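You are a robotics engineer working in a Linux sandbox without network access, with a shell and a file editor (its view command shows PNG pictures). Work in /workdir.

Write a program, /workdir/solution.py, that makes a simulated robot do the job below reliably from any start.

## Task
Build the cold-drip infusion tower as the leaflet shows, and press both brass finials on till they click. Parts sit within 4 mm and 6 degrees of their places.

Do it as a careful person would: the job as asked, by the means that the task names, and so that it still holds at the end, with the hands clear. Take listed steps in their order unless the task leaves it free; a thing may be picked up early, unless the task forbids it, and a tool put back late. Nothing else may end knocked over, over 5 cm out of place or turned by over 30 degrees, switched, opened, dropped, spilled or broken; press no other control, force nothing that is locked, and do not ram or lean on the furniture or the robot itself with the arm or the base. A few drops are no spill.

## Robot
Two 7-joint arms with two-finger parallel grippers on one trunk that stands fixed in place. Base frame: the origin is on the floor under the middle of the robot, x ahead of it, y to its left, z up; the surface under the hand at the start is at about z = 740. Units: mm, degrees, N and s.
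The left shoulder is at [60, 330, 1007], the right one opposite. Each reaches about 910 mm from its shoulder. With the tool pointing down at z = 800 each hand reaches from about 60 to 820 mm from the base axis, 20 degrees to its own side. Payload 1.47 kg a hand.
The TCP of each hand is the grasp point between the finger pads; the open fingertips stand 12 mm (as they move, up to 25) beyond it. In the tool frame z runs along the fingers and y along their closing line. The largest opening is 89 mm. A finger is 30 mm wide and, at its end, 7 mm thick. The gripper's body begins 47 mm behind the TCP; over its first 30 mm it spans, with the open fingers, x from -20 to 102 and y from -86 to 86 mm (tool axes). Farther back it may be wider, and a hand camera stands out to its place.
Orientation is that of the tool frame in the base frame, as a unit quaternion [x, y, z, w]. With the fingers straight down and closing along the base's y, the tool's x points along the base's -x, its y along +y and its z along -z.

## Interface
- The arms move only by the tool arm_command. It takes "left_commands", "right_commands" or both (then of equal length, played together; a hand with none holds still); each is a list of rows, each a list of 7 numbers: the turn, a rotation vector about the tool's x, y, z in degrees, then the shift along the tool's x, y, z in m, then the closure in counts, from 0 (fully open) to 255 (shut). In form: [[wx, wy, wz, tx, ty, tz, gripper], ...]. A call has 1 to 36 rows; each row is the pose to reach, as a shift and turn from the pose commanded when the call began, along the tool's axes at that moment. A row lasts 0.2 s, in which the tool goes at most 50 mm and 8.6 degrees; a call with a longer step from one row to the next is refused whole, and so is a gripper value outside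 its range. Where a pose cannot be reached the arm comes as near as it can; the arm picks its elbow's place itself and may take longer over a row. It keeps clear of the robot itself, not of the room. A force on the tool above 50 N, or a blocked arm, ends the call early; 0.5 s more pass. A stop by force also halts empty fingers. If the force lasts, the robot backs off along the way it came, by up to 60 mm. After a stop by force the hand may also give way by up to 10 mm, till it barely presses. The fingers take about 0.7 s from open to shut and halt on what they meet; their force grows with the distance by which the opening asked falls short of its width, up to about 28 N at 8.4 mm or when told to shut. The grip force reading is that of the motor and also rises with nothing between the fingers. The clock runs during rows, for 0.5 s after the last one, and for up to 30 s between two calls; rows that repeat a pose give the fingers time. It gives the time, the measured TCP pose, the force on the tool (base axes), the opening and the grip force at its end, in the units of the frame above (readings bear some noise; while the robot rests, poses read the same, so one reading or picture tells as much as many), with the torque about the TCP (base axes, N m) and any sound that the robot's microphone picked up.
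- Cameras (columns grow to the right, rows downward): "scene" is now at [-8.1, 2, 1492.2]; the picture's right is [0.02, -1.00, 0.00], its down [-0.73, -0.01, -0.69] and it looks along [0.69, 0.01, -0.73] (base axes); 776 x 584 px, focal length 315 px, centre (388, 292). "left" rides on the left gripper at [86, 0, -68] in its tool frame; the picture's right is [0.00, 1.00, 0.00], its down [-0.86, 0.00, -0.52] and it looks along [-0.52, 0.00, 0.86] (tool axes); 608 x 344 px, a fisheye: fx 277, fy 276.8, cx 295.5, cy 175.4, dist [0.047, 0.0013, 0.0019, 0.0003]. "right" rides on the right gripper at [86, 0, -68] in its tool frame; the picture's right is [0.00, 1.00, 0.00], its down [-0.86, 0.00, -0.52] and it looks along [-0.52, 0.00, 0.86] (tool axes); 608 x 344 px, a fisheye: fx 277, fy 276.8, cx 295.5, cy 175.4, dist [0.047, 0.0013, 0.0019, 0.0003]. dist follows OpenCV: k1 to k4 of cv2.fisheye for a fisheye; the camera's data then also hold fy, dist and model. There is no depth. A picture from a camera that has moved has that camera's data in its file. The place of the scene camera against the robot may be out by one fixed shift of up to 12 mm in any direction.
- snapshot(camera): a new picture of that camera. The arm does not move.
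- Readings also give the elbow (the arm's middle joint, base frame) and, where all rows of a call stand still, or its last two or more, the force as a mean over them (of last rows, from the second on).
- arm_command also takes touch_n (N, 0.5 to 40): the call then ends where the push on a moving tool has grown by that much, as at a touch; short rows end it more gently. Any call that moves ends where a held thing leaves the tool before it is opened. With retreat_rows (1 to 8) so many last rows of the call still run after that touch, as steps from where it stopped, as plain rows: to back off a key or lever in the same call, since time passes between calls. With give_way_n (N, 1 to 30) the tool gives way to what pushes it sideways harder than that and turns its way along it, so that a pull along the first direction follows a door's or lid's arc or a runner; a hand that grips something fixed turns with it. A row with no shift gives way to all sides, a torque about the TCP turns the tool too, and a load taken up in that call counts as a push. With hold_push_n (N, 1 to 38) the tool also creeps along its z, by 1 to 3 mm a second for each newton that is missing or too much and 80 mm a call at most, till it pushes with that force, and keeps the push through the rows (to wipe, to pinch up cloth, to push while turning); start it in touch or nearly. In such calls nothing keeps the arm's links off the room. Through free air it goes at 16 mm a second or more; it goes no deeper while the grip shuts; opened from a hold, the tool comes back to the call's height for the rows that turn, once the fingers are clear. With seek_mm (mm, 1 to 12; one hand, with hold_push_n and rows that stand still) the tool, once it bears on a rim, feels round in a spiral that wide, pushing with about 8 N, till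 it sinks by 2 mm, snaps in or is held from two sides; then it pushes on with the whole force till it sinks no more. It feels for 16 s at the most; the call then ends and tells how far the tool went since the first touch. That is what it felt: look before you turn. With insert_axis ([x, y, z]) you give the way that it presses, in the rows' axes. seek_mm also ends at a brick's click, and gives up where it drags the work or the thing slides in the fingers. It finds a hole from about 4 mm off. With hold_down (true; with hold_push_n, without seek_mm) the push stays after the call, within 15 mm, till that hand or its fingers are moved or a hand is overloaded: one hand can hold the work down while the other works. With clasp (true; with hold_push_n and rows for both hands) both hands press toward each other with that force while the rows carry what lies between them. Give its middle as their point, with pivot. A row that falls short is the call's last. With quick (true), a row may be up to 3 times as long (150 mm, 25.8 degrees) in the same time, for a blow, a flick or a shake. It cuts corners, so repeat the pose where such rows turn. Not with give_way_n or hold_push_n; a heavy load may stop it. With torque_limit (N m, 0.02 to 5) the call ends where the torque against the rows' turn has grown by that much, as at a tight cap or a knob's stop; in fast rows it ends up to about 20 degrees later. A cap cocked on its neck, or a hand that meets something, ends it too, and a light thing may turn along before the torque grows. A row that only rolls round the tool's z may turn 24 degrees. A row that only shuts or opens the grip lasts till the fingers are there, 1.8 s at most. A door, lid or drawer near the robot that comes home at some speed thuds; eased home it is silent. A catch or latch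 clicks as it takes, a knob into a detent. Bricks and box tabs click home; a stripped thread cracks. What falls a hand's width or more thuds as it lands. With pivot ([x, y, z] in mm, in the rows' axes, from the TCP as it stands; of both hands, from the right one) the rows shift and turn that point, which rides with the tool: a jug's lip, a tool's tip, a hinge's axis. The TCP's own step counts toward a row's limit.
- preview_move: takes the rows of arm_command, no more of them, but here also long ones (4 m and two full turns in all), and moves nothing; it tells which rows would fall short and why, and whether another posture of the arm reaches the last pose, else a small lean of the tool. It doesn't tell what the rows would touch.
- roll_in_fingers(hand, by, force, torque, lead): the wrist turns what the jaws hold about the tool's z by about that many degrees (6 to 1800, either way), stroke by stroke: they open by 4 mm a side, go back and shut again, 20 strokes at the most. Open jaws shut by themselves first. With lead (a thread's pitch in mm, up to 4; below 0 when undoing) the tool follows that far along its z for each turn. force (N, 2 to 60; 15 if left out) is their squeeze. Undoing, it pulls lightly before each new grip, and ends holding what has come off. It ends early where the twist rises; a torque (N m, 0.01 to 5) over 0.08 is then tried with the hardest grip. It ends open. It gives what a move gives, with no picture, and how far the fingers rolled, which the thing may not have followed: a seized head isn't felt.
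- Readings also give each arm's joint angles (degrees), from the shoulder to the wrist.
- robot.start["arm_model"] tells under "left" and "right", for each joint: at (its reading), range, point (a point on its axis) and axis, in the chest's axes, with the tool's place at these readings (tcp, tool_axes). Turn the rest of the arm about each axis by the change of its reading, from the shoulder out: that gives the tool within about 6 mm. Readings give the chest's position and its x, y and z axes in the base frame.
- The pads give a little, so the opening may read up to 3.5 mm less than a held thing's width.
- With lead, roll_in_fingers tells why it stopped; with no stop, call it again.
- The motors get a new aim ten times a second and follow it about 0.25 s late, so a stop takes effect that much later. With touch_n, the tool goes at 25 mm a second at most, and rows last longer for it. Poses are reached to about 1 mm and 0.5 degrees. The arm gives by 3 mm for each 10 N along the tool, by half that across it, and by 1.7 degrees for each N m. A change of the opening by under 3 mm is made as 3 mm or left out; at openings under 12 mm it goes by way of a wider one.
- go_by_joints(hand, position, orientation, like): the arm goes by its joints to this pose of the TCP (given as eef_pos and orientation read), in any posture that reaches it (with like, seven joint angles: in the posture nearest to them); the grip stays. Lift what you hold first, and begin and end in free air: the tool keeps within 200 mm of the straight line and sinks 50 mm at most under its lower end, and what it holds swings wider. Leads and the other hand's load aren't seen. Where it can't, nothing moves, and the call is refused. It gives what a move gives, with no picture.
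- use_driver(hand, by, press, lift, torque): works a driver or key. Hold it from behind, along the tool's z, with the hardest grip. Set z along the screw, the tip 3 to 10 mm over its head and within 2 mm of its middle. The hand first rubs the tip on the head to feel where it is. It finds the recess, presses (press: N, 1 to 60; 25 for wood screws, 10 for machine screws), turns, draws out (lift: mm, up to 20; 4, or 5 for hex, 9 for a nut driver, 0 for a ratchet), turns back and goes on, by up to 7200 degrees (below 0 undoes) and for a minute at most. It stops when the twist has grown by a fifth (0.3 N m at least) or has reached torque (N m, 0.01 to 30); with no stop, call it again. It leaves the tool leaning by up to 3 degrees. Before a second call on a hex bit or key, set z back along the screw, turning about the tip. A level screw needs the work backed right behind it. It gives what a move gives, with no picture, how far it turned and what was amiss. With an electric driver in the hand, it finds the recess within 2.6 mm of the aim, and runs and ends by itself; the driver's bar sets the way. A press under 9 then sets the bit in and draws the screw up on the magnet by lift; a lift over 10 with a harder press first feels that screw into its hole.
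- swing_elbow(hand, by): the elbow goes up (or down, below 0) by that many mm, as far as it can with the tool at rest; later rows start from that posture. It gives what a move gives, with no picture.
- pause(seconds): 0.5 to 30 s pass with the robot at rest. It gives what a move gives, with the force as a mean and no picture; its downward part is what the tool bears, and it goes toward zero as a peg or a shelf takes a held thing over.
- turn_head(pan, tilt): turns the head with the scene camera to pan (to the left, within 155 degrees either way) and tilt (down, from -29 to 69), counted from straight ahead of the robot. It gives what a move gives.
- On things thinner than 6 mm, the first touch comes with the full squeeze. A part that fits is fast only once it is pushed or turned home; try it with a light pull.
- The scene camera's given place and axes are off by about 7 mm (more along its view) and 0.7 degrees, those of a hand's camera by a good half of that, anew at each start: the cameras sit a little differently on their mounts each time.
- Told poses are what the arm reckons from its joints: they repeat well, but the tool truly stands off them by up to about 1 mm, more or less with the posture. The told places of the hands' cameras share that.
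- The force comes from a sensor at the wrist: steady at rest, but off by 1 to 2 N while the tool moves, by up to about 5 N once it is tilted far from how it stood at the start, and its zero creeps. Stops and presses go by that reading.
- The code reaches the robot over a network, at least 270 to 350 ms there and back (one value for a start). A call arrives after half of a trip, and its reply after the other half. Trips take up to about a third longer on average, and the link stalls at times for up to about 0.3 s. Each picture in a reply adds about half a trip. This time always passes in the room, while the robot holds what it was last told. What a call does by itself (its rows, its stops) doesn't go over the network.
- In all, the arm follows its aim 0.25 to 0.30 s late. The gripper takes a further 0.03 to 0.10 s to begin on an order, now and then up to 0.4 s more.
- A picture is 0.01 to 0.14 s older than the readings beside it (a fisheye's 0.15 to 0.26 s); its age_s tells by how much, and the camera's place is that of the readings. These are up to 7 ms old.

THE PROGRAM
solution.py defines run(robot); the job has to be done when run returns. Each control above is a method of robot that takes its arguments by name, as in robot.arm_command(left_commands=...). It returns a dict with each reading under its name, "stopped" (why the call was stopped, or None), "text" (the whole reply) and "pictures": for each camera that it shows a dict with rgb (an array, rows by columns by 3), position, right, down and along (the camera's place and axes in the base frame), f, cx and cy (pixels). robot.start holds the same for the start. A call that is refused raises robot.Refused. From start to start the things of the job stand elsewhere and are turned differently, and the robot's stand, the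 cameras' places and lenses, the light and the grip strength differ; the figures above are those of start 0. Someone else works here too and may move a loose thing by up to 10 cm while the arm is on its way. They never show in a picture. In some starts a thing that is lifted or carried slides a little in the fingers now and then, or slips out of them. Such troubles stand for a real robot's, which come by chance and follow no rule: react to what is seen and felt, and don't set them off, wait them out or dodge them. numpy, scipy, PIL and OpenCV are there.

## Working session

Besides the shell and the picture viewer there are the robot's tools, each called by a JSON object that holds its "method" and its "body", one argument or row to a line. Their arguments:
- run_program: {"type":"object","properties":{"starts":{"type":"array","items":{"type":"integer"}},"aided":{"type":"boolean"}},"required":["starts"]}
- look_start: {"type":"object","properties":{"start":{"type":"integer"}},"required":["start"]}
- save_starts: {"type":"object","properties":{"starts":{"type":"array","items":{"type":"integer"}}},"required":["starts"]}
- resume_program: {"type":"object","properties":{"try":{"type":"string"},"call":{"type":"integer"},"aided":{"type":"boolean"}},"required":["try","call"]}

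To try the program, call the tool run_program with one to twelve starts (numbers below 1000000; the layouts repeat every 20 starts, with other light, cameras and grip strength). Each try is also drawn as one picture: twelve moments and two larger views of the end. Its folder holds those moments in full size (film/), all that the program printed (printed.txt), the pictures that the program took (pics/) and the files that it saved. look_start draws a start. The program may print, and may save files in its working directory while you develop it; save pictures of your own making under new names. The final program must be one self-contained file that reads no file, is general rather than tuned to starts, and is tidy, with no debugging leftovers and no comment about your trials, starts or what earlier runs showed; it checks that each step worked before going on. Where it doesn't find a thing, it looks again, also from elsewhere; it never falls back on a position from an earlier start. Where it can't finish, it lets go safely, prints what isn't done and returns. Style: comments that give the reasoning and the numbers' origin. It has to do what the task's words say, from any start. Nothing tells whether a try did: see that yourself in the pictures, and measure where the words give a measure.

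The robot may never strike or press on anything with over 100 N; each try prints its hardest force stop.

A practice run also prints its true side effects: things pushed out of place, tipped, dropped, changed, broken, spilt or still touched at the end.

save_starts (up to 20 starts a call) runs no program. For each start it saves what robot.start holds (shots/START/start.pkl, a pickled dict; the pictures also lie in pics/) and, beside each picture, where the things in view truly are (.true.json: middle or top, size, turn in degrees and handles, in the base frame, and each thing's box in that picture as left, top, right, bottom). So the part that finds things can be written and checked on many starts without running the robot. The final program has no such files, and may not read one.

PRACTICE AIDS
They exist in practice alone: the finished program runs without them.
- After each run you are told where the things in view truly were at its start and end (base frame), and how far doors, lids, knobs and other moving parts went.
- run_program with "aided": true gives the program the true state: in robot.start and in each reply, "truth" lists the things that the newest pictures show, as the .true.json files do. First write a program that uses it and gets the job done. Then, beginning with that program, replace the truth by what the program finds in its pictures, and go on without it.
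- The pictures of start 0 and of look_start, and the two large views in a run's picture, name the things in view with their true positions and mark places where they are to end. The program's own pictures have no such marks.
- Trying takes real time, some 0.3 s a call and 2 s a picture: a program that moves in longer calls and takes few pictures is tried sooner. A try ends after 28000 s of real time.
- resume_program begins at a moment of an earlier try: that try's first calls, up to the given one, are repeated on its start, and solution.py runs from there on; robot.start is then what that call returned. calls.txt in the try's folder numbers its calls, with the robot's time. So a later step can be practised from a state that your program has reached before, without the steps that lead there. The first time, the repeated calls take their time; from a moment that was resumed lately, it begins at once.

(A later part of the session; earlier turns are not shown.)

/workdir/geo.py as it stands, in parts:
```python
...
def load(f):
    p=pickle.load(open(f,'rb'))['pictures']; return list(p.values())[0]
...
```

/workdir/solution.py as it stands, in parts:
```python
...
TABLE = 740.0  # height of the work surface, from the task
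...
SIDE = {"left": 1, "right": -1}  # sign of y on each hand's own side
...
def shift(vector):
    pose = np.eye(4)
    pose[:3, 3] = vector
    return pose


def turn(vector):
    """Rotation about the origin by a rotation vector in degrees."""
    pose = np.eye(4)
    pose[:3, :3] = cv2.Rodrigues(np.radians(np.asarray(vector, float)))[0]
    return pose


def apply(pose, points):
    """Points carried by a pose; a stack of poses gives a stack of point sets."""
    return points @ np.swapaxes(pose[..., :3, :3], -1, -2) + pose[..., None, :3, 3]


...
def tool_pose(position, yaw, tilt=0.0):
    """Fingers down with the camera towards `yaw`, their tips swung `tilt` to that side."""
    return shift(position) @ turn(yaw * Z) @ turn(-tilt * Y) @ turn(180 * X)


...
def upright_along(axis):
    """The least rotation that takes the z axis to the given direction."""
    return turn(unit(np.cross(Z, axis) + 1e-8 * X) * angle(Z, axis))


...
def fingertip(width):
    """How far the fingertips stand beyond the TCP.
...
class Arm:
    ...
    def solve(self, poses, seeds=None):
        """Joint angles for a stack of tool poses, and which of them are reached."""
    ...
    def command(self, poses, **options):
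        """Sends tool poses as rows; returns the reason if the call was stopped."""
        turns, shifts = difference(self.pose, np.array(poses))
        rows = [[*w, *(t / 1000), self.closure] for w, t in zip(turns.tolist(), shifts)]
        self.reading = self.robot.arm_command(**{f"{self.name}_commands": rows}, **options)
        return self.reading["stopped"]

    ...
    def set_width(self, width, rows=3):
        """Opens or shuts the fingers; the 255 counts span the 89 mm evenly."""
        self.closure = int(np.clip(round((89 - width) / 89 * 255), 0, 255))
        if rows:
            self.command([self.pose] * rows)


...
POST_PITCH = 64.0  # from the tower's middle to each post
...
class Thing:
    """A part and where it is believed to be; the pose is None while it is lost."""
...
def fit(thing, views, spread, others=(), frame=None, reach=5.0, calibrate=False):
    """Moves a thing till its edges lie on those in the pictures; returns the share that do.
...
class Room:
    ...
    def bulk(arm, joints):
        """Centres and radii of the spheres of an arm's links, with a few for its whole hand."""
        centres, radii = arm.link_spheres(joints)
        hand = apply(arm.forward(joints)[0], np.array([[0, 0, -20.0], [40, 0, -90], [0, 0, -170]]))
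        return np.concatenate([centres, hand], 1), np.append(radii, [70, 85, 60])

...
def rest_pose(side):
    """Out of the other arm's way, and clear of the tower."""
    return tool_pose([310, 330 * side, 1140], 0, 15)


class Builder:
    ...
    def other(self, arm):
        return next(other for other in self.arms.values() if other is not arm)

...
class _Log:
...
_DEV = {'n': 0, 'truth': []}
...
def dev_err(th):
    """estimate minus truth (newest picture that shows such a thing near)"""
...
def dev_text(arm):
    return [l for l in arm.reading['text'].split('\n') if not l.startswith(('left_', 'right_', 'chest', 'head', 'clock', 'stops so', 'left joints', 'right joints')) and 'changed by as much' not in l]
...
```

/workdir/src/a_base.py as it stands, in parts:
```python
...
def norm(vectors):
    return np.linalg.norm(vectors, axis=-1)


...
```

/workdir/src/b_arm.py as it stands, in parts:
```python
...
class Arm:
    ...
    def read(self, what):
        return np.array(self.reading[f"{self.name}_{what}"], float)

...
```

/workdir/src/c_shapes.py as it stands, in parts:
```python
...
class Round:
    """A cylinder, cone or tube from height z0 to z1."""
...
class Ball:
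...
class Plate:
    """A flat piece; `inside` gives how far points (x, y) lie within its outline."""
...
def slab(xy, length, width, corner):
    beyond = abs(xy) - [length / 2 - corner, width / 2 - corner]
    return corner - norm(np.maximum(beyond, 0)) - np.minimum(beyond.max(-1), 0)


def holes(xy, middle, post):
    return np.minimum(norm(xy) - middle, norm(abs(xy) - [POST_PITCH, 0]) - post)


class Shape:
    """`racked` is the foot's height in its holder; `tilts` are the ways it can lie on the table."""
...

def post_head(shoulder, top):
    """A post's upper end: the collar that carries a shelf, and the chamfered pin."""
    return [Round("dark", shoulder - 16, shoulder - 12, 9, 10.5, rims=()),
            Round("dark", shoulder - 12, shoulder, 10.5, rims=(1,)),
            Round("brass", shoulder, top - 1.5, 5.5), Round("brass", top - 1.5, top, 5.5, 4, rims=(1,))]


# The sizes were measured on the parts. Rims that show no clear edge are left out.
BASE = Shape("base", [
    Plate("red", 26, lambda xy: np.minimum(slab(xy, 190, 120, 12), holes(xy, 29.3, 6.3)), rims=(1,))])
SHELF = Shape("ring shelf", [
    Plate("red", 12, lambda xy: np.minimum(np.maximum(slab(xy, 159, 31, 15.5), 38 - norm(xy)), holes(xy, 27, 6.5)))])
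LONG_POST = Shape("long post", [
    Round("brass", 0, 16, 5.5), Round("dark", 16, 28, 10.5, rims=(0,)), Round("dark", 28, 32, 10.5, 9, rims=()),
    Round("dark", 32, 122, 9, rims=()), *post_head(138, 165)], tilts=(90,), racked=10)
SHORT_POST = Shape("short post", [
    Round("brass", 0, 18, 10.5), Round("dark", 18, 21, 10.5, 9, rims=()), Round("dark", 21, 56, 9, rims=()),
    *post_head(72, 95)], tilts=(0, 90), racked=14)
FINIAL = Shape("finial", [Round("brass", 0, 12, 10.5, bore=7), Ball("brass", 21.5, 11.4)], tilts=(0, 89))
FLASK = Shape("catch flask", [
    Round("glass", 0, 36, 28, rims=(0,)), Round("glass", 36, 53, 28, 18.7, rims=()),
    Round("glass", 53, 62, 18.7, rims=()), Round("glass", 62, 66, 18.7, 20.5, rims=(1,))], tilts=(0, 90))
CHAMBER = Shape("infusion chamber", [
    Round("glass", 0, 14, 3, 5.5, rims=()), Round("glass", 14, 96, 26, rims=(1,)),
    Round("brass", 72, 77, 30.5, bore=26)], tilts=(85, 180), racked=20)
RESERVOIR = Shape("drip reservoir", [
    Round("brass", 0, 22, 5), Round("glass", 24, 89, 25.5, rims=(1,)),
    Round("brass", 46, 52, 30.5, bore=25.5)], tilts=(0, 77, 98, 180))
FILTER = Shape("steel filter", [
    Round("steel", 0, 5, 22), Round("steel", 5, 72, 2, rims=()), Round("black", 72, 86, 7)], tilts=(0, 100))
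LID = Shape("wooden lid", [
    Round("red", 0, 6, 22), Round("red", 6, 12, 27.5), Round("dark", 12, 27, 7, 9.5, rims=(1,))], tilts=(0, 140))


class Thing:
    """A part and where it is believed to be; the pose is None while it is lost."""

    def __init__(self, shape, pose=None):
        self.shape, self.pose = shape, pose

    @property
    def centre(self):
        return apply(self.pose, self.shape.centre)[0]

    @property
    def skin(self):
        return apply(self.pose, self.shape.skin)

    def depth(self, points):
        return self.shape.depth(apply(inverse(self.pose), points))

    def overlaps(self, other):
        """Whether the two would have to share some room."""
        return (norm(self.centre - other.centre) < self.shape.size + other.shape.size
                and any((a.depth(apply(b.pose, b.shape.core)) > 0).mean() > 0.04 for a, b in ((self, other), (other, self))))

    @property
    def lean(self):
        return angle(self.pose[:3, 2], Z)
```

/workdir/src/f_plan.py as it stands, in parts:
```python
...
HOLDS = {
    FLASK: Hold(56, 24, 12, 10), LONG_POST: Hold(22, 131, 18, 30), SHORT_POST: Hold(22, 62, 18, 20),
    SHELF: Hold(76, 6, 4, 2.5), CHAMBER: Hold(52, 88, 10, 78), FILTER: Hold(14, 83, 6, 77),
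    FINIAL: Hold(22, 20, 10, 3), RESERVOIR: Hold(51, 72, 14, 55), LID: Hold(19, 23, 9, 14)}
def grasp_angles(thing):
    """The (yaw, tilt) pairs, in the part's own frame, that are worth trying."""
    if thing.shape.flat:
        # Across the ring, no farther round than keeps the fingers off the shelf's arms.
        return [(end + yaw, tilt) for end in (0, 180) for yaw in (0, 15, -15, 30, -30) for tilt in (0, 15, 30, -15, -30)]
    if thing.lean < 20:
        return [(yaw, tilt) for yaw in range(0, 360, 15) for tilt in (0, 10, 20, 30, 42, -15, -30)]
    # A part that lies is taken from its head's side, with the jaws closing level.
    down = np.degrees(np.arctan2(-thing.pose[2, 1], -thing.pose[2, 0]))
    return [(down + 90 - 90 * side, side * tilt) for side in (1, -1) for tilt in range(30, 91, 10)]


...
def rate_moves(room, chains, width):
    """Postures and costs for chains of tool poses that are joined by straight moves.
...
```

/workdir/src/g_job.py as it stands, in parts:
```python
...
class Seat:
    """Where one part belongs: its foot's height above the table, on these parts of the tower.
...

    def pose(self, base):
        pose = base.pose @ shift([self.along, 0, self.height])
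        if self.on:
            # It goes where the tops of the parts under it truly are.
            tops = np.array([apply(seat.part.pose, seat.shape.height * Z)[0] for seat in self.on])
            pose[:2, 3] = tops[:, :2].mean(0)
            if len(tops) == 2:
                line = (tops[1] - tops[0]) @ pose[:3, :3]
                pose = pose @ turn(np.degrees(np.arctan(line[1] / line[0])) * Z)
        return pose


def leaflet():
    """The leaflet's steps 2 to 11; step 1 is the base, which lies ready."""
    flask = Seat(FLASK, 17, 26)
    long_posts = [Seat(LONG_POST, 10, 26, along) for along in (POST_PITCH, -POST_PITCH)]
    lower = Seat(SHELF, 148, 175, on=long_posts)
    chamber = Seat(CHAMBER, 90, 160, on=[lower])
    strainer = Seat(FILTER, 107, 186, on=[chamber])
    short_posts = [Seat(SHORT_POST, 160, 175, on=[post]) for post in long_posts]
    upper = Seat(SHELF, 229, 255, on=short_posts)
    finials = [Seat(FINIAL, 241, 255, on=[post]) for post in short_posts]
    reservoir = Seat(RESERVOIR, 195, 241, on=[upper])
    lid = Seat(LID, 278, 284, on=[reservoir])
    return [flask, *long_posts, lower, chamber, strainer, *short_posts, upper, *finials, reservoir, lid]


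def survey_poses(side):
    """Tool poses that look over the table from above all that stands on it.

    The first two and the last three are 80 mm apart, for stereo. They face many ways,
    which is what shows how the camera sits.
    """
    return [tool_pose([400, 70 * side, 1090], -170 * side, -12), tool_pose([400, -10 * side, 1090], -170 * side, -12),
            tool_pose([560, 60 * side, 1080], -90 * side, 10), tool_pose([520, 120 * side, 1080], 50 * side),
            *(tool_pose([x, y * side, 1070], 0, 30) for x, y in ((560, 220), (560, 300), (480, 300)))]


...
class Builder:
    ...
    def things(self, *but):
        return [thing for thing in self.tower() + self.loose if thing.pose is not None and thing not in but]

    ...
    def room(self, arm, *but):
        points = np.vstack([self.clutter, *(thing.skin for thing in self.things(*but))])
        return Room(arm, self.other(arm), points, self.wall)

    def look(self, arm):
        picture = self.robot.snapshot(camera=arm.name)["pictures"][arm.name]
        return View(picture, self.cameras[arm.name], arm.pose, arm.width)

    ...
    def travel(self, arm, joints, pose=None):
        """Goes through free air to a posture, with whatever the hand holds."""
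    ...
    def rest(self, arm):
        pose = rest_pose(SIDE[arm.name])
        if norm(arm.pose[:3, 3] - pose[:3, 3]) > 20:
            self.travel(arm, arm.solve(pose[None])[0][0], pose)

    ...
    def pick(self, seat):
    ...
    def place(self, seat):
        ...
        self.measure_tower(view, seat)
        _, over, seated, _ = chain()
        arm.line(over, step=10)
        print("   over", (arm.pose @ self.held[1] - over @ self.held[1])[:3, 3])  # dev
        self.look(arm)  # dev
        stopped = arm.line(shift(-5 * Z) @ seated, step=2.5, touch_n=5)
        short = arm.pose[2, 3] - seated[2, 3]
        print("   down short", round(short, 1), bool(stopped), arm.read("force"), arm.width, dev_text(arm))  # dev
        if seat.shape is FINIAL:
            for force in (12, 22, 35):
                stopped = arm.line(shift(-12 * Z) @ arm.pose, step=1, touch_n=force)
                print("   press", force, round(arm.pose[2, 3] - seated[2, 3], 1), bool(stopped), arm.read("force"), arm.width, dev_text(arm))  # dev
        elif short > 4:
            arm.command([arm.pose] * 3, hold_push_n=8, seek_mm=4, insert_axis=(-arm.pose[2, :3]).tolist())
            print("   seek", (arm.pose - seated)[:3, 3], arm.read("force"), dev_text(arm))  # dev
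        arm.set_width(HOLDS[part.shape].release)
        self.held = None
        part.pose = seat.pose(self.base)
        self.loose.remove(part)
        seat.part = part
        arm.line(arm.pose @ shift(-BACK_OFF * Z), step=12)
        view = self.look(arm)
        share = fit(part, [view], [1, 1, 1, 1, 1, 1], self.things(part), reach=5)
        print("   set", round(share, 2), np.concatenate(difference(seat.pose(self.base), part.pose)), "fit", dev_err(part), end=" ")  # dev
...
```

View /workdir/v/a.png

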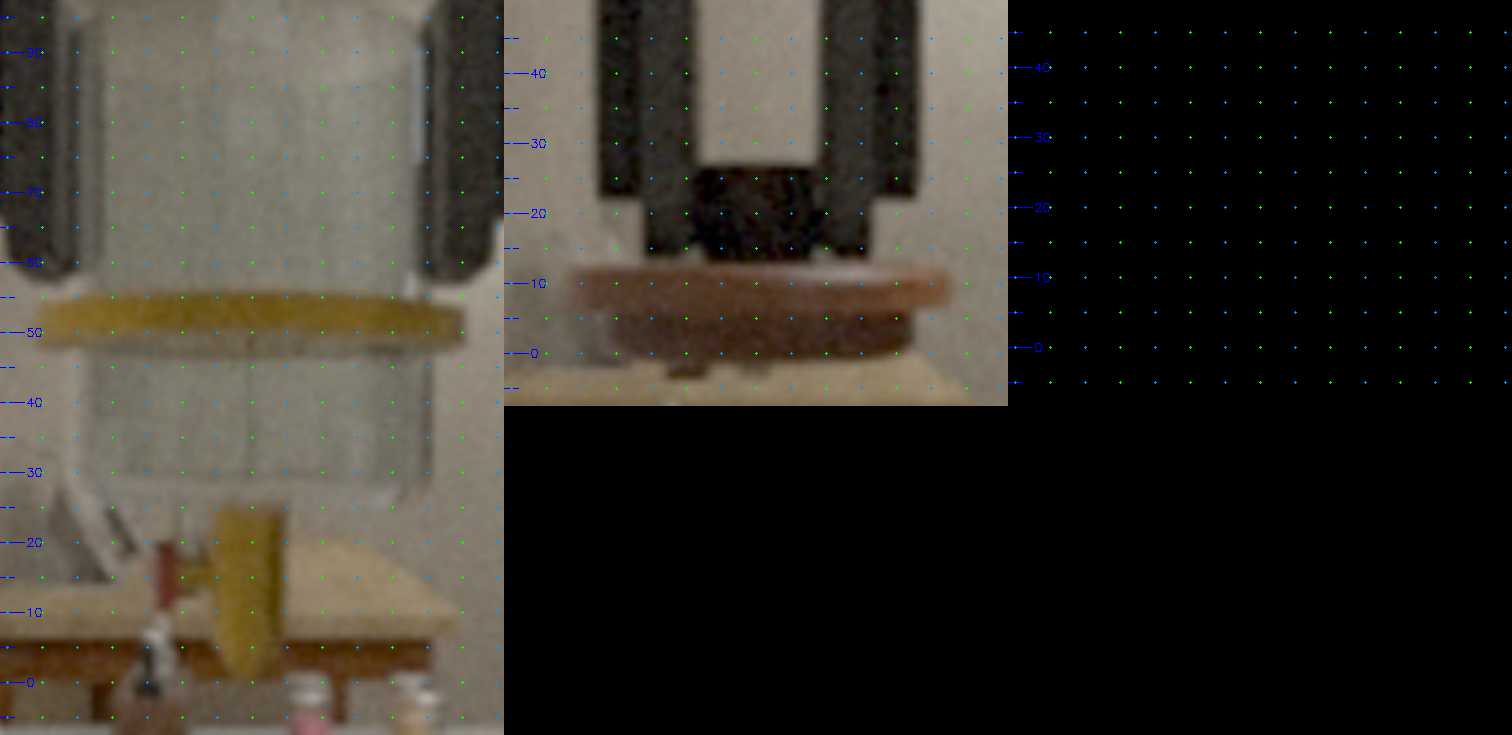

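```bash
cd /workdir && ls runs | head -20; ls runs/002*/ runs/003*/ | head -40; ls v | head -50; python3 -c "
import json;d=json.load(open('shots/0/pics/000_scene.true.json')) if __import__('os').path.exists('shots/0/pics/000_scene.true.json') else None;print(str(d)[:600])"
```

```text
002_start1
003_start1
004_start19
005_start19
006_start10
007_start10
008_start10
009_start11
010_start10
011_start21
011_start35
011_start36
011_start37
012_start35
013_start21
013_start35
013_start36
013_start37
014_start20
014_start34
runs/002_start1/:
pics

runs/003_start1/:
calls.txt
film
film.png
l0.pkl
l1.pkl
l2.pkl
l3.pkl
l4.pkl
l5.pkl
l6.pkl
pics
printed.txt
s0.pkl
solution.py
a.png
b.png
c.png
l0.png
l1.png
l2.png
l5.png
l6.png
{'time_s': 0.0, 'things': [{'name': 'tower base', 'centre': [564.0, -40.0, 753.0], 'size': [190.0, 120.0, 26.0], 'yaw': -88.0, 'tilt': 0, 'foot_top_z': [740.0, 766.0], 'box': [370, 304, 437, 341]}, {'name': 'long post', 'centre': [679.0, 235.0, 832.0], 'size': [22.0, 22.0, 165.0], 'yaw': -83.0, 'tilt': 0, 'foot_top_z': [750.0, 915.0], 'box': [305, 254, 320, 293]}, {'name': 'short post', 'centre': [690.0, 136.0, 801.0], 'size': [22.0, 22.0, 95.0], 'yaw': -83.0, 'tilt': 0, 'foot_top_z': [754.0, 849.0], 'box': [342, 269, 351, 291]}, {'name': 'ring shelf', 'centre': [425.0, 235.0, 746.0], 'size': 
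```

View /workdir/v/l2.png

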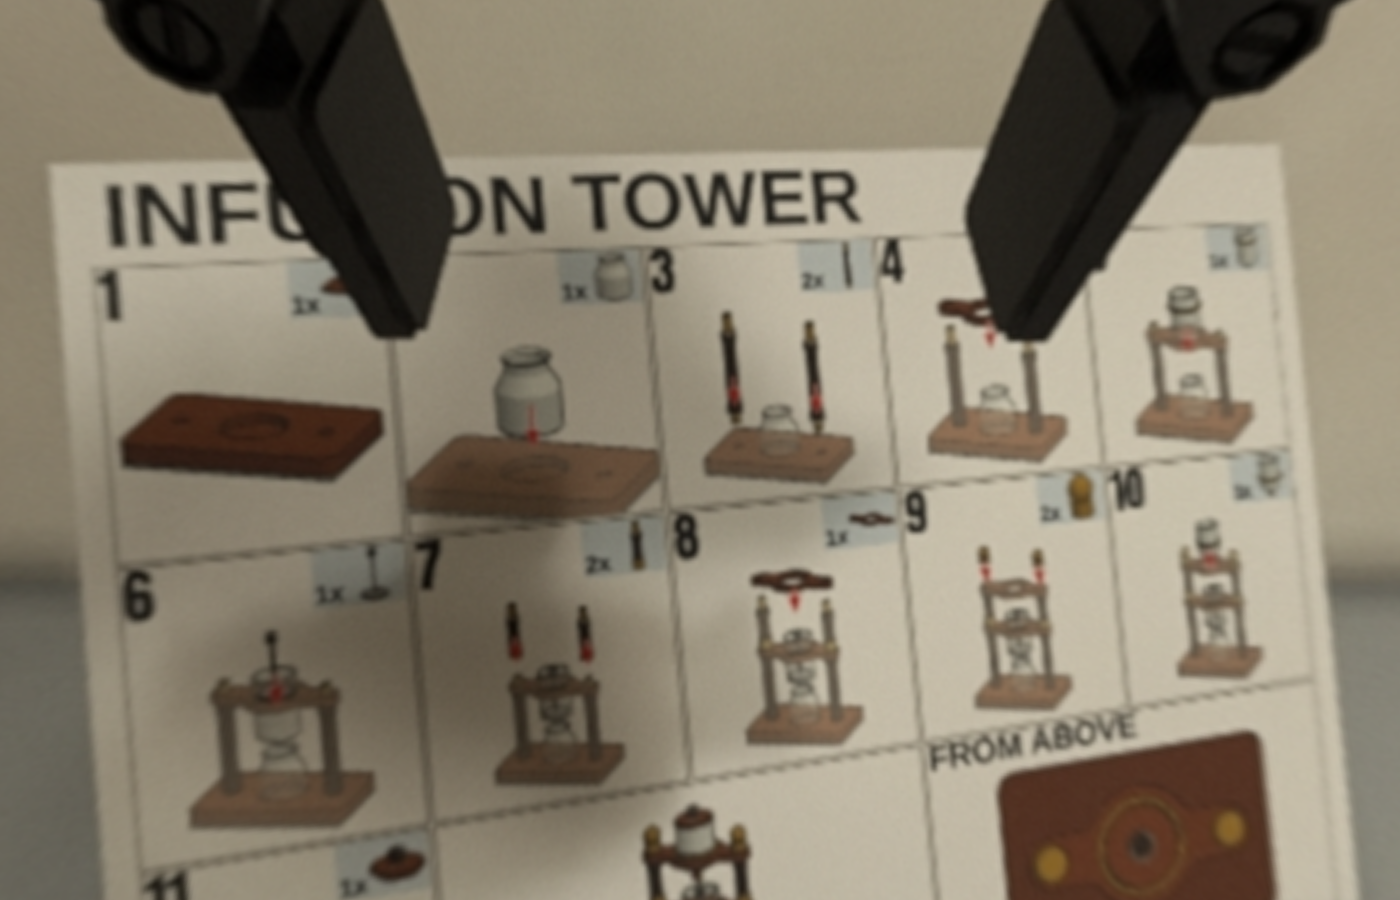

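```bash
cd /workdir && python3 - <<'E'
p='src/c_shapes.py'; s=open(p).read()
a=s.index('def post_head'); b=s.index('class Thing')
s=s[:a]+'''def post_head(shoulder, top):
    """A post's upper end: the collar that carries a shelf, and the chamfered pin."""
    return [Round("dark", shoulder - 16, shoulder - 12, 9.2, 10.9, rims=()),
            Round("dark", shoulder - 12, shoulder, 10.8, rims=(1,)),
            Round("brass", shoulder, top - 1.5, 6), Round("brass", top - 1.5, top, 6, 4.7, rims=(1,))]


# The sizes were measured on the parts. Rims that show no clear edge are left out.
BASE = Shape("base", [
    Plate("red", 26, lambda xy: np.minimum(slab(xy, 190, 120, 12), holes(xy, 29.3, 6.3)), rims=(1,))])
SHELF = Shape("ring shelf", [
    Plate("red", 12, lambda xy: np.minimum(np.maximum(slab(xy, 159, 31, 15.5), 38 - norm(xy)), holes(xy, 27, 6.5)))])
LONG_POST = Shape("long post", [
    Round("brass", 0, 16, 6, rims=()), Round("dark", 16, 28, 10.8, rims=(0,)), Round("dark", 28, 32, 10.6, 9, rims=()),
    Round("dark", 32, 122, 9, rims=()), *post_head(138, 165)], tilts=(90,), racked=10)
SHORT_POST = Shape("short post", [
    Round("brass", 0, 18, 10.9), Round("dark", 18, 21, 10.8, 9, rims=()), Round("dark", 21, 56, 9, rims=()),
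    *post_head(72, 95)], tilts=(0, 90), racked=14)
FINIAL = Shape("finial", [
    Round("brass", 0, 0.5, 10.35, bore=6.5, rims=(0,)), Round("brass", 0.5, 13.5, 10.35, rims=(1,)),
    Ball("brass", 22, 11.2)], tilts=(0, 89))
FLASK = Shape("catch flask", [
    Round("glass", 0, 1, 27, 28.2, rims=(1,)), Round("glass", 1, 37, 28.2, rims=()),
    Round("glass", 37, 54, 28.2, 18.8, rims=()), Round("glass", 54, 62, 18.8, rims=()),
    Round("glass", 62, 65.7, 19, 20.7, rims=(1,))], tilts=(0, 90))
CHAMBER = Shape("infusion chamber", [
    Round("glass", 0, 14, 3.5, 6, rims=()), Round("glass", 14, 96, 25.9, rims=(1,)),
    Round("brass", 72, 77, 30.5, bore=26)], tilts=(85, 98, 180), racked=20)
RESERVOIR = Shape("drip reservoir", [
    Round("brass", 0, 25.5, 5.4, rims=(1,)), Round("glass", 25.5, 89.5, 25.8, rims=(1,)),
    Round("brass", 47.3, 52.6, 30.3, bore=25.8)], tilts=(0, 77, 98, 180))
FILTER = Shape("steel filter", [
    Round("steel", 0, 5, 22), Round("steel", 5, 73, 2.1, rims=()), Round("black", 73, 84.5, 6.8),
    Round("black", 84.5, 86, 6.8, 5.3, rims=())], tilts=(0, 100))
LID = Shape("wooden lid", [
    Round("red", 0, 7, 21.5), Round("red", 7, 12, 27.3), Round("dark", 12, 25.5, 7, 9.3, rims=()),
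    Round("dark", 25.5, 27.3, 9.3, 8.4, rims=(1,))], tilts=(0, 140))


'''+s[b:]
open(p,'w').write(s)
E
cat t9.py; cat tools_truth.py
```

```text
exec(open('dev.py').read())
# offline planning test on all layouts from the truth
class Fake:
    def __init__(s,n): s.start=pickle.load(open(f'shots/{n}/start.pkl','rb'))
from tools_truth import things as TH
for n in (map(int,sys.argv[1:]) if len(sys.argv)>1 else range(20)):
    b=Builder(Fake(n)); TT=truth(n); b.base=[t for t in TT if t.shape is BASE][0]; b.loose=[t for t in TT if t.shape is not BASE]; b.wall=max(494,max(t.skin[:,1].max() for t in TT)+50); t0=time.time(); out=[]
    C=[]
    for t in TH(n):
        if t['name']=='infusion tower leaflet':
            g=np.mgrid[-210:211:10,-140:141:10].reshape(2,-1).T; C.append(apply(shift(t['centre'])@turn(t['yaw']*Z),np.column_stack([g[:,0],g[:,1]*.42,g[:,1]*.95])))
    if C: b.clutter=np.vstack(C)
    for seat in b.seats:
        o=[(b.plan_pick(seat,p,a),p,a) for p in b.loose if p.shape is seat.shape for a in b.arms.values()]
        if not o: out.append('?'); p=Thing(seat.shape)
        else:
            (c,*pl),p,a=min(o,key=lambda x:x[0][0]); out.append(f'{a.name[0]}{c:.0f}/{pl[1]}' if pl else 'FAIL'); b.loose.remove(p)
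        p.pose=seat.pose(b.base); seat.part=p
    print(n,round(time.time()-t0),' '.join(out))
import json,glob
def things(s):
    out=[]
    for c in ('scene','left','right'):
        for t in json.load(open(f'shots/{s}/pics/000_{c}.true.json'))['things']:
            if not any(o['name']==t['name'] and o['centre']==t['centre'] for o in out): out.append(t)
    return sorted(out,key=lambda t:t['name'])
if __name__=='__main__':
    import pickle
    for s in range(20):
        d=pickle.load(open(f'shots/{s}/start.pkl','rb'))
        print('---',s,d['left_eef_pos'],d['right_eef_pos'],d['head pan, tilt'],d['chest position'])
        for t in things(s): print('  ',t['name'],[int(x) for x in t['centre']],[int(x) for x in t['size']],t['yaw'],t['tilt'],t['foot_top_z'])
```

```bash
cd /workdir && python3 - <<'E'
p='src/g_job.py'; s=open(p).read()
a=s.index('    def pose(self, base)'); b=s.index('def survey_poses')
s=s[:a]+'''    def pose(self, base):
        if not self.on:
            return base.pose @ shift([self.along, 0, self.height])
        # It goes where the tops of the parts under it truly are.
        tops = np.array([apply(seat.part.pose, seat.shape.height * Z)[0] for seat in self.on])
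        pose = shift([*tops[:, :2].mean(0), TABLE + self.height]) @ shift(-base.pose[:3, 3]) @ base.pose
        line = (tops[0] - tops[1] if len(tops) == 2 else self.on[0].part.pose[:3, 0]) @ pose[:3, :3]
        if len(tops) == 2 or self.along:
            pose = pose @ turn(np.degrees(np.arctan(line[1] / line[0])) * Z)
        return pose @ shift(self.along * X)


def leaflet():
    """The leaflet's steps 2 to 11; step 1 is the base, which lies ready."""
    ends = (POST_PITCH, -POST_PITCH)
    flask = Seat(FLASK, 17, 26)
    long_posts = [Seat(LONG_POST, 10, 26, end) for end in ends]
    lower = Seat(SHELF, 148, 175, on=long_posts)
    chamber = Seat(CHAMBER, 88, 160, on=[lower])
    strainer = Seat(FILTER, 106, 184, on=[chamber])
    short_posts = [Seat(SHORT_POST, 160, 175, end, on=[lower]) for end in ends]
    upper = Seat(SHELF, 232, 255, on=short_posts)
    finials = [Seat(FINIAL, 246.5, 255, end, on=[upper]) for end in ends]
    reservoir = Seat(RESERVOIR, 196.7, 244, on=[upper])
    lid = Seat(LID, 279, 286, on=[reservoir])
    return [flask, *long_posts, lower, chamber, strainer, *short_posts, upper, *finials, reservoir, lid]


'''+s[b:]
open(p,'w').write(s)
p='src/f_plan.py'; s=open(p).read()
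s=s.replace("for side in (1, -1) for tilt in range(30, 91, 10)]","for side, most in ((1, 90), (-1, 45)) for tilt in range(30, most + 1, 5)]")
open(p,'w').write(s)
p='src/g_job.py'; s=open(p).read()
a=s.index('        if seat.shape is FINIAL:'); b=s.index('        arm.set_width(HOLDS[part.shape].release)')
s=s[:a]+s[b:]
open(p,'w').write(s)
E
cat > exp0.py <<'E'
import pickle
N={'tower base':BASE,'ring shelf':SHELF,'long post':LONG_POST,'short post':SHORT_POST,'brass finial':FINIAL,'catch flask':FLASK,'infusion chamber':CHAMBER,'drip reservoir':RESERVOIR,'steel filter':FILTER,'wooden lid':LID}
def tthing(t):
    sh=N[t['name']]; R=turn(t['yaw']*Z)
    if t['tilt']>30: R=upright_along(np.array([np.sin(np.radians(t['tilt']))*np.cos(np.radians(t['yaw']-90)),np.sin(np.radians(t['tilt']))*np.sin(np.radians(t['yaw']-90)),np.cos(np.radians(t['tilt']))]))
    T=shift(t['centre'])@R@shift(-sh.centre)
    if t['tilt']<3: T[2,3]=t['foot_top_z'][0]
    return Thing(sh,T)
def state(log,d,upto,nseat):
    st,calls=pickle.load(open(d+'/log.pkl','rb')); b=Builder(log); T=[]
    for h,(c,k) in pickle.load(open(d+'/cal.pkl','rb')).items(): b.cameras[h].correction=c; b.cameras[h].cast=k
    for n,kw,o in calls[upto::-1]:
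        for t in o.get('truth') or []:
            if t['name'] in N and sum(x.shape is N[t['name']] for x in T)<max(1,sum(s.shape is N[t['name']] for s in b.seats)) and not any(x.shape is N[t['name']] and norm(x.centre-t['centre'])<20 for x in T): T.append(tthing(t))
    b.base=[t for t in T if t.shape is BASE][0]; b.loose=[t for t in T if t is not b.base]; b.wall=490
    for s in b.seats[:nseat]:
        s.part=min([t for t in b.loose if t.shape is s.shape],key=lambda t:norm(t.pose[:3,3]-s.pose(b.base)[:3,3])); b.loose.remove(s.part); s.part.pose=s.pose(b.base)
    return b
def run(robot):
    np.set_printoptions(precision=1, suppress=True, linewidth=200)
    log=_Log(robot)
    try: experiment(log)
    except Exception: print(_tb.format_exc())
    finally: pickle.dump(({k:v for k,v in robot.start.items() if k!='pictures'},log.calls),open('log.pkl','wb'))
def tr(name): return [(t['centre'],t['tilt'],t['foot_top_z']) for t in _DEV['truth'] if t['name']==name and t['n']==_DEV['n'] and t['centre'][2]>900]
E
cat > exp1.py <<'E'
def experiment(log):
    b=state(log,'/workdir/runs/015_start21',183,9)
    for seat in b.seats[9:11]:
        b.pick(seat); arm=b.held[2]; b.place(seat); f=seat.part; print(tr('brass finial'))
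        top=apply(f.pose,33.2*Z)[0]
        tools=[tool_pose(top+fingertip(0)*Z,yaw) for yaw in range(0,360,15)]
        chains=np.array([[shift(40*Z)@t,t] for t in tools])
        post,cost=rate_moves(b.room(arm,f),chains,0); k=(cost+.1*abs(post[:,0,6])).argmin()
        b.travel(arm,post[k,0],chains[k,0]); arm.set_width(0); v=b.look(arm)
        print(fit(f,[v],[0,0,0,1.5,1.5,1],b.things(f),reach=4),dev_err(f))
        t=tool_pose(apply(f.pose,33.2*Z)[0]+fingertip(0)*Z,15*k)
        arm.line(shift(6*Z)@t,step=10); print('touch',arm.line(shift(-6*Z)@t,step=1,touch_n=3),(arm.pose-t)[:3,3])
        for F in (8,16,24,31,38):
            arm.command([arm.pose]*8,hold_push_n=F); print(F,(arm.pose-t)[:3,3],arm.read('force'),dev_text(arm)); b.look(arm); print('   ',tr('brass finial'))
            if 'click' in arm.reading['text']: break
        arm.line(shift(50*Z)@arm.pose,step=10); v=b.look(arm); print('after',tr('brass finial'),tr('short post'),tr('ring shelf'))
    for seat in b.seats[11:]:
        b.pick(seat); b.place(seat)
    for arm in b.arms.values(): b.rest(arm)
E
cat src/[a-z]_*.py exp0.py exp1.py > solution.py
```

```text
(no output)
```

{"method": "resume_program", "body": {
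  "try": "015_start21",
  "call": 184,
  "aided": true
}}

```text
start 21: the program ran to its end; ended at 424 s after 19 calls; force stops 0; side effects: none; picture: runs/017_start21/film.png
truly, at the start (base frame, mm): tower base middle [577.0, -6.0, 753.0], turned -85.0 degrees; long post middle [678.0, 357.0, 832.0], turned -91.0 degrees; short post middle [676.0, 257.0, 801.0], turned -91.0 degrees; ring shelf middle [420.0, 287.0, 746.0], turned 93.0 degrees; long post middle [677.0, 307.0, 832.0], turned -91.0 degrees; short post middle [675.0, 207.0, 801.0], turned -91.0 degrees; ring shelf middle [559.0, 216.0, 746.0], turned -96.0 degrees; infusion chamber middle [653.0, -179.0, 808.0], turned -128.0 degrees; steel filter middle [374.0, 117.0, 783.0], turned -6.0 degrees; drip reservoir middle [778.0, -306.0, 785.0], turned -159.0 degrees; wooden lid middle [427.0, -2.0, 753.0], turned -67.0 degrees; catch flask middle [441.0, -284.0, 773.0], turned 145.0 degrees; brass finial middle [443.0, 110.0, 751.0], turned 0.0 degrees; brass finial middle [682.0, 36.0, 751.0], turned 19.0 degrees; post holder middle [677.0, 282.0, 753.0], turned -91.0 degrees; glassware holder middle [626.0, -215.0, 757.0], turned -128.0 degrees
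truly, at the end (base frame, mm): tower base middle [576.0, -10.0, 753.0], turned -85.0 degrees; long post middle [581.0, -74.0, 832.0], turned -131.0 degrees; short post middle [581.0, -74.0, 947.0], turned -117.0 degrees; ring shelf middle [576.0, -10.0, 978.0], turned 94.0 degrees; long post middle [571.0, 54.0, 832.0], turned -41.0 degrees; short post middle [571.0, 53.0, 947.0], turned -41.0 degrees; ring shelf middle [577.0, -10.0, 894.0], turned -85.0 degrees; infusion chamber middle [578.0, -9.0, 876.0], turned -109.0 degrees; steel filter middle [577.0, -9.0, 889.0], turned -34.0 degrees; drip reservoir middle [778.0, -306.0, 785.0], turned -159.0 degrees; wooden lid middle [427.0, -2.0, 753.0], turned -67.0 degrees; catch flask middle [576.0, -9.0, 790.0], turned -175.0 degrees; brass finial middle [581.0, -74.0, 1002.0], turned -25.0 degrees; brass finial middle [682.0, 36.0, 751.0], turned 19.0 degrees; anise extract bottle middle [458.0, -500.0, 784.0], turned -96.0 degrees
PICK finial left [122, 135, None, 136] (-90, 80, array([ 25.,  12.,  10., 127., -13.,  48., -46.]))
    route left 2 short 0 ends [25. 25.]
   look 0.83 moved [ 1.1 -0.7 -0.1] err[ 1.1 -0.7 -0.1] lean 88.7/89
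   look 0.82 moved [-0.7 -0.9  0.5] err[ 0.4 -1.6  0.4] lean 88.3/89
   grip 22.8 [ 0.1 -0.3 -0.7  0.2 -0.3  0.1]
PLACE 66 60 [   6.   45.   10.   68.   69.   94. -114.]
    route left 2 short 0 ends [25. 25.]
   held 0.91 [ 0.   0.9  0.2 -0.9 -0.4 -0.5] before err[-0.5 -0.5  2. ] lean 0.2/1 after err[ 0.2 -0.1  1.3] lean 0.7/1
   base 0.75 err[-0.   0.1 -0. ] lean 0.0/0 dyaw -0.0
   on ring shelf 0.64 err[ 0.6 -0.2 -0. ] lean 0.0/0 dyaw 1.1
   over [-0.4  0.1 -0.2]
   down short 0.3 True [-1.  -0.7  0.1] 22.8 []
   set 0.83 [ 0.5 -0.1  0.  -0.6 -0.5 -0.1] fit err[ 0.6 -0.4  0.9] lean 0.5/0 seat err[ 1.3 -0.9  1. ] lean 0.0/0
[([581.0, -74.0, 1002.0], 0, [986.0, 1019.0])]
    route left 2 short 0 ends [ 21.4 -17.7]
  [refused] go_by_joints it found no way there; nothing moved
Traceback (most recent call last):
  File "solution.py", line 1279, in run
    try: experiment(log)
         ~~~~~~~~~~^^^^^
  File "solution.py", line 1291, in experiment
    b.travel(arm,post[k,0],chains[k,0]); arm.set_width(0); v=b.look(arm)
    ~~~~~~~~^^^^^^^^^^^^^^^^^^^^^^^^^^^
  File "solution.py", line 1058, in travel
    arm.swing(joints, pose)
    ~~~~~~~~~^^^^^^^^^^^^^^
  File "solution.py", line 220, in swing
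    self.reading = self.robot.go_by_joints(
                   ~~~~~~~~~~~~~~~~~~~~~~~^
  File "solution.py", line 1224, in call
    out = getattr(s._r, name)(**kw)
Refused: it found no way there; nothing moved
```

```bash
cd /workdir && cat > exp1.py <<'E'
def experiment(log):
    b=state(log,'/workdir/runs/015_start21',183,9)
    for seat,tilt in zip(b.seats[9:11],(0,30)):
        b.pick(seat); arm=b.held[2]; b.place(seat); f=seat.part; print(tr('brass finial'))
        edge=shift([15*(tilt>0),0,-fingertip(0)])
        def tool(yaw): return tool_pose(apply(f.pose,33.2*Z)[0],yaw,tilt)@edge
        chains=np.array([[shift(40*Z)@tool(y),tool(y)] for y in range(0,360,15)]); o=[]
        for a in b.arms.values():
            room=b.room(a,f); other=b.other(a); room.other=room.bulk(other,other.solve(rest_pose(SIDE[other.name])[None])[0])
            post,cost=rate_moves(room,chains,0); cost=cost+.1*abs(post[:,0,[4,6]]).sum(1); k=cost.argmin(); o.append((cost[k],k,a,post[k,0]))
        print([x[:2] for x in o]); c,k,arm,post=min(o,key=lambda x:x[0]); b.rest(b.other(arm))
        b.travel(arm,post,chains[k,0]); v=b.look(arm); arm.set_width(0)
        print(fit(f,[v],[0,0,0,1.5,1.5,1],b.things(f),reach=4),dev_err(f))
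        t=tool(15*k)
        arm.line(shift(6*Z)@t,step=10); b.look(arm); print('touch',arm.line(shift(-6*Z)@t,step=1,touch_n=3),(arm.pose-t)[:3,3])
        for F in range(14):
            st=arm.command([shift(-k*Z)@arm.pose for k in np.linspace(0,2+2*F,5)[1:]]+[shift(-(2+2*F)*Z)@arm.pose]*2); print(2+2*F,(arm.pose-t)[:3,3],arm.read('force'),arm.read('torque'),dev_text(arm))
            if 'click' in arm.reading['text'] or st or arm.read('force')[2]>42: break
        b.look(arm); print('   ',tr('brass finial'))
        arm.line(shift(50*Z)@arm.pose,step=10); v=b.look(arm); print('after',tr('brass finial'),tr('short post'),tr('ring shelf'))
    for seat in b.seats[11:]:
        b.pick(seat); b.place(seat)
    for arm in b.arms.values(): b.rest(arm)
E
cat src/[a-z]_*.py exp0.py exp1.py > solution.py
```

```text
(no output)
```

{"method": "resume_program", "body": {
  "try": "015_start21",
  "call": 184,
  "aided": true
}}

```text
start 21: the program ran to its end; ended at 583 s after 103 calls; force stops 0; side effects: none; picture: runs/018_start21/film.png
truly, at the start (base frame, mm): tower base middle [577.0, -6.0, 753.0], turned -85.0 degrees; long post middle [678.0, 357.0, 832.0], turned -91.0 degrees; short post middle [676.0, 257.0, 801.0], turned -91.0 degrees; ring shelf middle [420.0, 287.0, 746.0], turned 93.0 degrees; long post middle [677.0, 307.0, 832.0], turned -91.0 degrees; short post middle [675.0, 207.0, 801.0], turned -91.0 degrees; ring shelf middle [559.0, 216.0, 746.0], turned -96.0 degrees; infusion chamber middle [653.0, -179.0, 808.0], turned -128.0 degrees; steel filter middle [374.0, 117.0, 783.0], turned -6.0 degrees; drip reservoir middle [778.0, -306.0, 785.0], turned -159.0 degrees; wooden lid middle [427.0, -2.0, 753.0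], turned -67.0 degrees; catch flask middle [441.0, -284.0, 773.0], turned 145.0 degrees; brass finial middle [443.0, 110.0, 751.0], turned 0.0 degrees; brass finial middle [682.0, 36.0, 751.0], turned 19.0 degrees; post holder middle [677.0, 282.0, 753.0], turned -91.0 degrees; glassware holder middle [626.0, -215.0, 757.0], turned -128.0 degrees
truly, at the end (base frame, mm): tower base middle [576.0, -10.0, 753.0], turned -85.0 degrees; long post middle [582.0, -74.0, 832.0], turned -131.0 degrees; short post middle [582.0, -74.0, 947.0], turned -117.0 degrees; ring shelf middle [577.0, -11.0, 978.0], turned 95.0 degrees; long post middle [571.0, 54.0, 832.0], turned -41.0 degrees; short post middle [571.0, 53.0, 947.0], turned -41.0 degrees; ring shelf middle [577.0, -10.0, 894.0], turned -85.0 degrees; infusion chamber middle [578.0, -9.0, 876.0], turned -109.0 degrees; steel filter middle [577.0, -9.0, 889.0], turned -34.0 degrees; drip reservoir middle [576.0, -11.0, 981.0], turned -132.0 degrees; wooden lid middle [576.0, -11.0, 1032.0], turned -131.0 degrees; catch flask middle [576.0, -9.0, 790.0], turned -175.0 degrees; brass finial middle [582.0, -74.0, 1001.0], turned -26.0 degrees; brass finial middle [571.0, 53.0, 1001.0], turned 66.0 degrees; anise extract bottle middle [458.0, -500.0, 784.0], turned -96.0 degrees
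and): the force on the tool changed by as much as was asked; the commanded pose now lies on the row's line, as far along as the tool got [-0.2 -0.4 -0.4]
2 [ 0.  -0.6 -0.5] [-0.3  0.5  2.8] [-0. -0. -0.] []
4 [-0.2 -0.6 -0.5] [-0.2  0.5  6.9] [-0.1 -0.  -0. ] []
6 [ 0.3 -0.6 -0.7] [-0.7  0.6 13.1] [-0.1 -0.  -0. ] []
8 [ 1.2 -1.4 -1.8] [-0.5  0.8 19.9] [-0.1 -0.  -0. ] ['heard: snap']
10 [ 2.6 -1.7 -1.8] [-1.   1.5 29.8] [-0.1 -0.  -0. ] []
12 [ 5.1 -1.5 -1.2] [-0.4  0.7  1.3] [-0.1 -0.  -0. ] ['stopped in row 6 (left hand): the arm was blocked; the commanded pose is now the measured one']
    [([587.0, -74.0, 1001.0], 1, [984.0, 1018.0]), ([577.0, 52.0, 1001.0], 2, [984.0, 1018.0])]
after [([582.0, -74.0, 1001.0], 0, [984.0, 1017.0]), ([571.0, 53.0, 1001.0], 0, [984.0, 1017.0])] [([582.0, -74.0, 947.0], 0, [900.0, 995.0]), ([571.0, 53.0, 947.0], 0, [900.0, 995.0])] [([577.0, -10.0, 978.0], 0, [972.0, 984.0])]
PICK drip reservoir right [None, 54] (165, 10, array([-5., 45., 10., 69., -8., 56., -1.]))
   look 0.56 moved [ 1.9 -0.8  0. ] err[ 1.9 -0.8 -0.2] lean 0.1/0
   look 0.6 moved [ 0.1 -0.1 -0. ] err[ 2.  -0.9 -0.2] lean 0.2/0
   grip 51.1 [ 0.3  0.1  0.  -0.3  0.4 -0.5]
PLACE 28 315 [23. 11. 10. 86. -2. 73. -2.]
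    route right 2 short 0 ends [25. 21.]
   held 0.7 [ 0.  -0.2  0.   0.1  0.9 -0.2] before err[1.5 1.  0.7] lean 0.2/0 after err[2.  0.2 0.9] lean 0.2/0
   base 0.63 err[ 1.3 -0.6 -0. ] lean 0.0/0 dyaw -0.6
   on ring shelf 0.64 err[ 1.5 -1.1 -0. ] lean 0.0/0 dyaw -0.5
   over [-0.2  0.2 -0.1]
   down short 0.6 True [ 0.1 -0.2  0.2] 51.1 []
   set 0.59 [-0.1 -0.  -0.   0.4 -0.2  0.6] fit err[ 2.4 -0.4  1.1] lean 0.1/0 seat err[ 2.5 -0.1  0.5] lean 0.0/0
PICK wooden lid right [68, 68] (165, 10, array([ 28.,  11.,  10., 128.,  12.,  37., -69.]))
    route right 2 short 0 ends [25. 25.]
   look 0.7 moved [ 1.3  0.6 -0. ] err[1.3 0.6 0.6] lean 0.1/0
   look 0.59 moved [ 0.2  0.2 -0. ] err[1.5 0.7 0.6] lean 0.3/0
   grip 17.8 [-0.4  0.1 -0.1 -0.4 -0.7 -0.3]
PLACE 36 315 [22. 11. 10. 86. -2. 73. -2.]
    route right 2 short 0 ends [25.  20.8]
   held 0.6 [-0.2 -4.1 -0.1  0.6  0.7  1.5] before err[1.6 0.7 0.2] lean 0.1/0 after err[ 2.1  0.2 -1.2] lean 4.1/0
   base 0.59 err[ 1.1 -0.5 -0. ] lean 0.0/0 dyaw -0.4
   on drip reservoir 0.58 err[ 2.1 -0.6  0.4] lean 0.4/0
   over [-1.  -0.   0.4]
   down short -1.5 False [0.5 0.4 3.7] 17.8 []
   set 0.69 [ 0.8 -0.9  0.  -0.4  0.5  0.8] fit err[ 2.6 -0.2  1.5] lean 1.2/0 seat err[ 2.3 -0.9  0.7] lean 0.0/0
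```

```bash
cd /workdir && head -42 runs/018_start21/printed.txt | cut -c1-260
```

```text
PICK finial left [122, 135, None, 136] (-90, 80, array([ 25.,  12.,  10., 127., -13.,  48., -46.]))
    route left 2 short 0 ends [25. 25.]
   look 0.86 moved [ 0.9 -0.7 -0. ] err[ 0.9 -0.7 -0. ] lean 88.6/89
   look 0.82 moved [-0.5 -0.9  0.4] err[ 0.4 -1.6  0.4] lean 88.3/89
   grip 22.8 [ 0.1 -0.4  0.  -0.1 -0.8  0.3]
PLACE 68 60 [   6.   45.   10.   68.   69.   94. -114.]
    route left 2 short 0 ends [25. 25.]
   held 0.93 [-0.   0.8 -0.1 -0.8 -0.1 -0.6] before err[-0.2  0.2  2.5] lean 0.3/1 after err[0.1 0.8 1.9] lean 1.0/1
   base 0.74 err[-0.   0.2 -0. ] lean 0.0/0 dyaw -0.0
   on ring shelf 0.68 err[ 0.6 -0.1 -0. ] lean 0.0/0 dyaw 1.1
   over [-0.2  0.2  0.2]
   down short 0.4 True [-0.9 -0.7  0. ] 22.8 []
   set 0.85 [ 0.2 -0.   0.  -0.5 -0.6 -0.1] fit err[ 0.5 -0.3  0.9] lean 0.2/0 seat err[ 1.3 -0.8  1. ] lean 0.0/0
[([581.0, -74.0, 1002.0], 0, [986.0, 1019.0])]
[(np.float64(inf), np.int64(0)), (np.float64(15.566281463294919), np.int64(2))]
0.7431287257987776 err[ 2.2 -0.6  0.5] lean 0.0/0
touch stopped in row 11 (right hand): the force on the tool changed by as much as was asked; the commanded pose now lies on the row's line, as far along as the tool got [ 0.1  0.2 -1.1]
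2 [ 0.1  0.4 -1.1] [0.1 0.  3. ] [-0.   0.1  0. ] []
4 [ 0.4  0.8 -1.5] [ 0.1 -0.4  7.9] [0.  0.1 0. ] []
6 [ 1.5  0.9 -1.5] [-0.4 -0.6 14.8] [-0.   0.1  0. ] []
8 [ 2.1  1.6 -2.2] [-0.8  0.  22.6] [-0.1  0.1  0. ] []
10 [ 2.9  1.7 -2.5] [-0.9 -1.  34.5] [-0.   0.2  0. ] ['heard: snap']
12 [ 4.9  2.3 -2.6] [-0.9 -2.1 48.8] [0.  0.2 0. ] []
    [([587.0, -72.0, 1001.0], 2, [984.0, 1018.0])]
after [([582.0, -74.0, 1001.0], 0, [984.0, 1017.0])] [([582.0, -74.0, 947.0], 0, [900.0, 995.0]), ([571.0, 54.0, 947.0], 0, [900.0, 995.0])] [([577.0, -10.0, 978.0], 0, [972.0, 984.0])]
PICK finial right [None, 144] (109, -40, array([   8.,   72.,   10.,   40.,   40.,   79., -109.]))
    route right 3 short 0 ends [18. 25.]
   look 0.82 moved [ 1.1  0.6 -0.1] err[ 1.1  0.6 -0.1] lean 88.5/89
   look 0.66 moved [-0.4  0.1  0.1] err[0.7 0.8 0. ] lean 87.6/89
   grip 22.8 [ 0.9  0.9 -0.6 -1.4  1.3 -0.2]
PLACE 47 135 [ 39.  21.  10.  86. -45.  65. -94.]
    route right 3 short 0 ends [25. 25.]
   held 0.68 [ 0.3 -0.9 -0.2 -1.9  0.4 -0.5] before err[-0.8  0.9 -1.9] lean 0.2/3 after err[ 0.4  0.9 -0.4] lean 1.1/3
   base 0.41 err[ 0.3 -0.3  0. ] lean 0.0/0 dyaw -0.0
   on ring shelf 0.67 err[ 0.1  0.9 -0. ] lean 0.0/0 dyaw -0.4
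   over [-0.2  0.4  0.3]
   down short 0.1 True [0.2 0.  1.2] 22.8 []
   set 0.73 [ 0.1 -0.2  0.  -0.1 -0.3 -1.4] fit err[ 0.6  0.9 -0.4] lean 0.2/0 seat err[0.9 0.7 1. ] lean 0.0/0
[([582.0, -74.0, 1001.0], 0, [984.0, 1017.0]), ([571.0, 54.0, 1002.0], 0, [986.0, 1019.0])]
[(np.float64(15.525263695654369), np.int64(22)), (np.float64(16.509348744196068), np.int64(3))]
0.7312829422697985 err[ 1.2 -0.1  1. ] lean 0.0/0
touch stopped in row 11 (left hand): the force on the tool changed by as much as was asked; the commanded pose now lies on the row's line, as far along as the tool got [-0.2 -0.4 -0.4]
```

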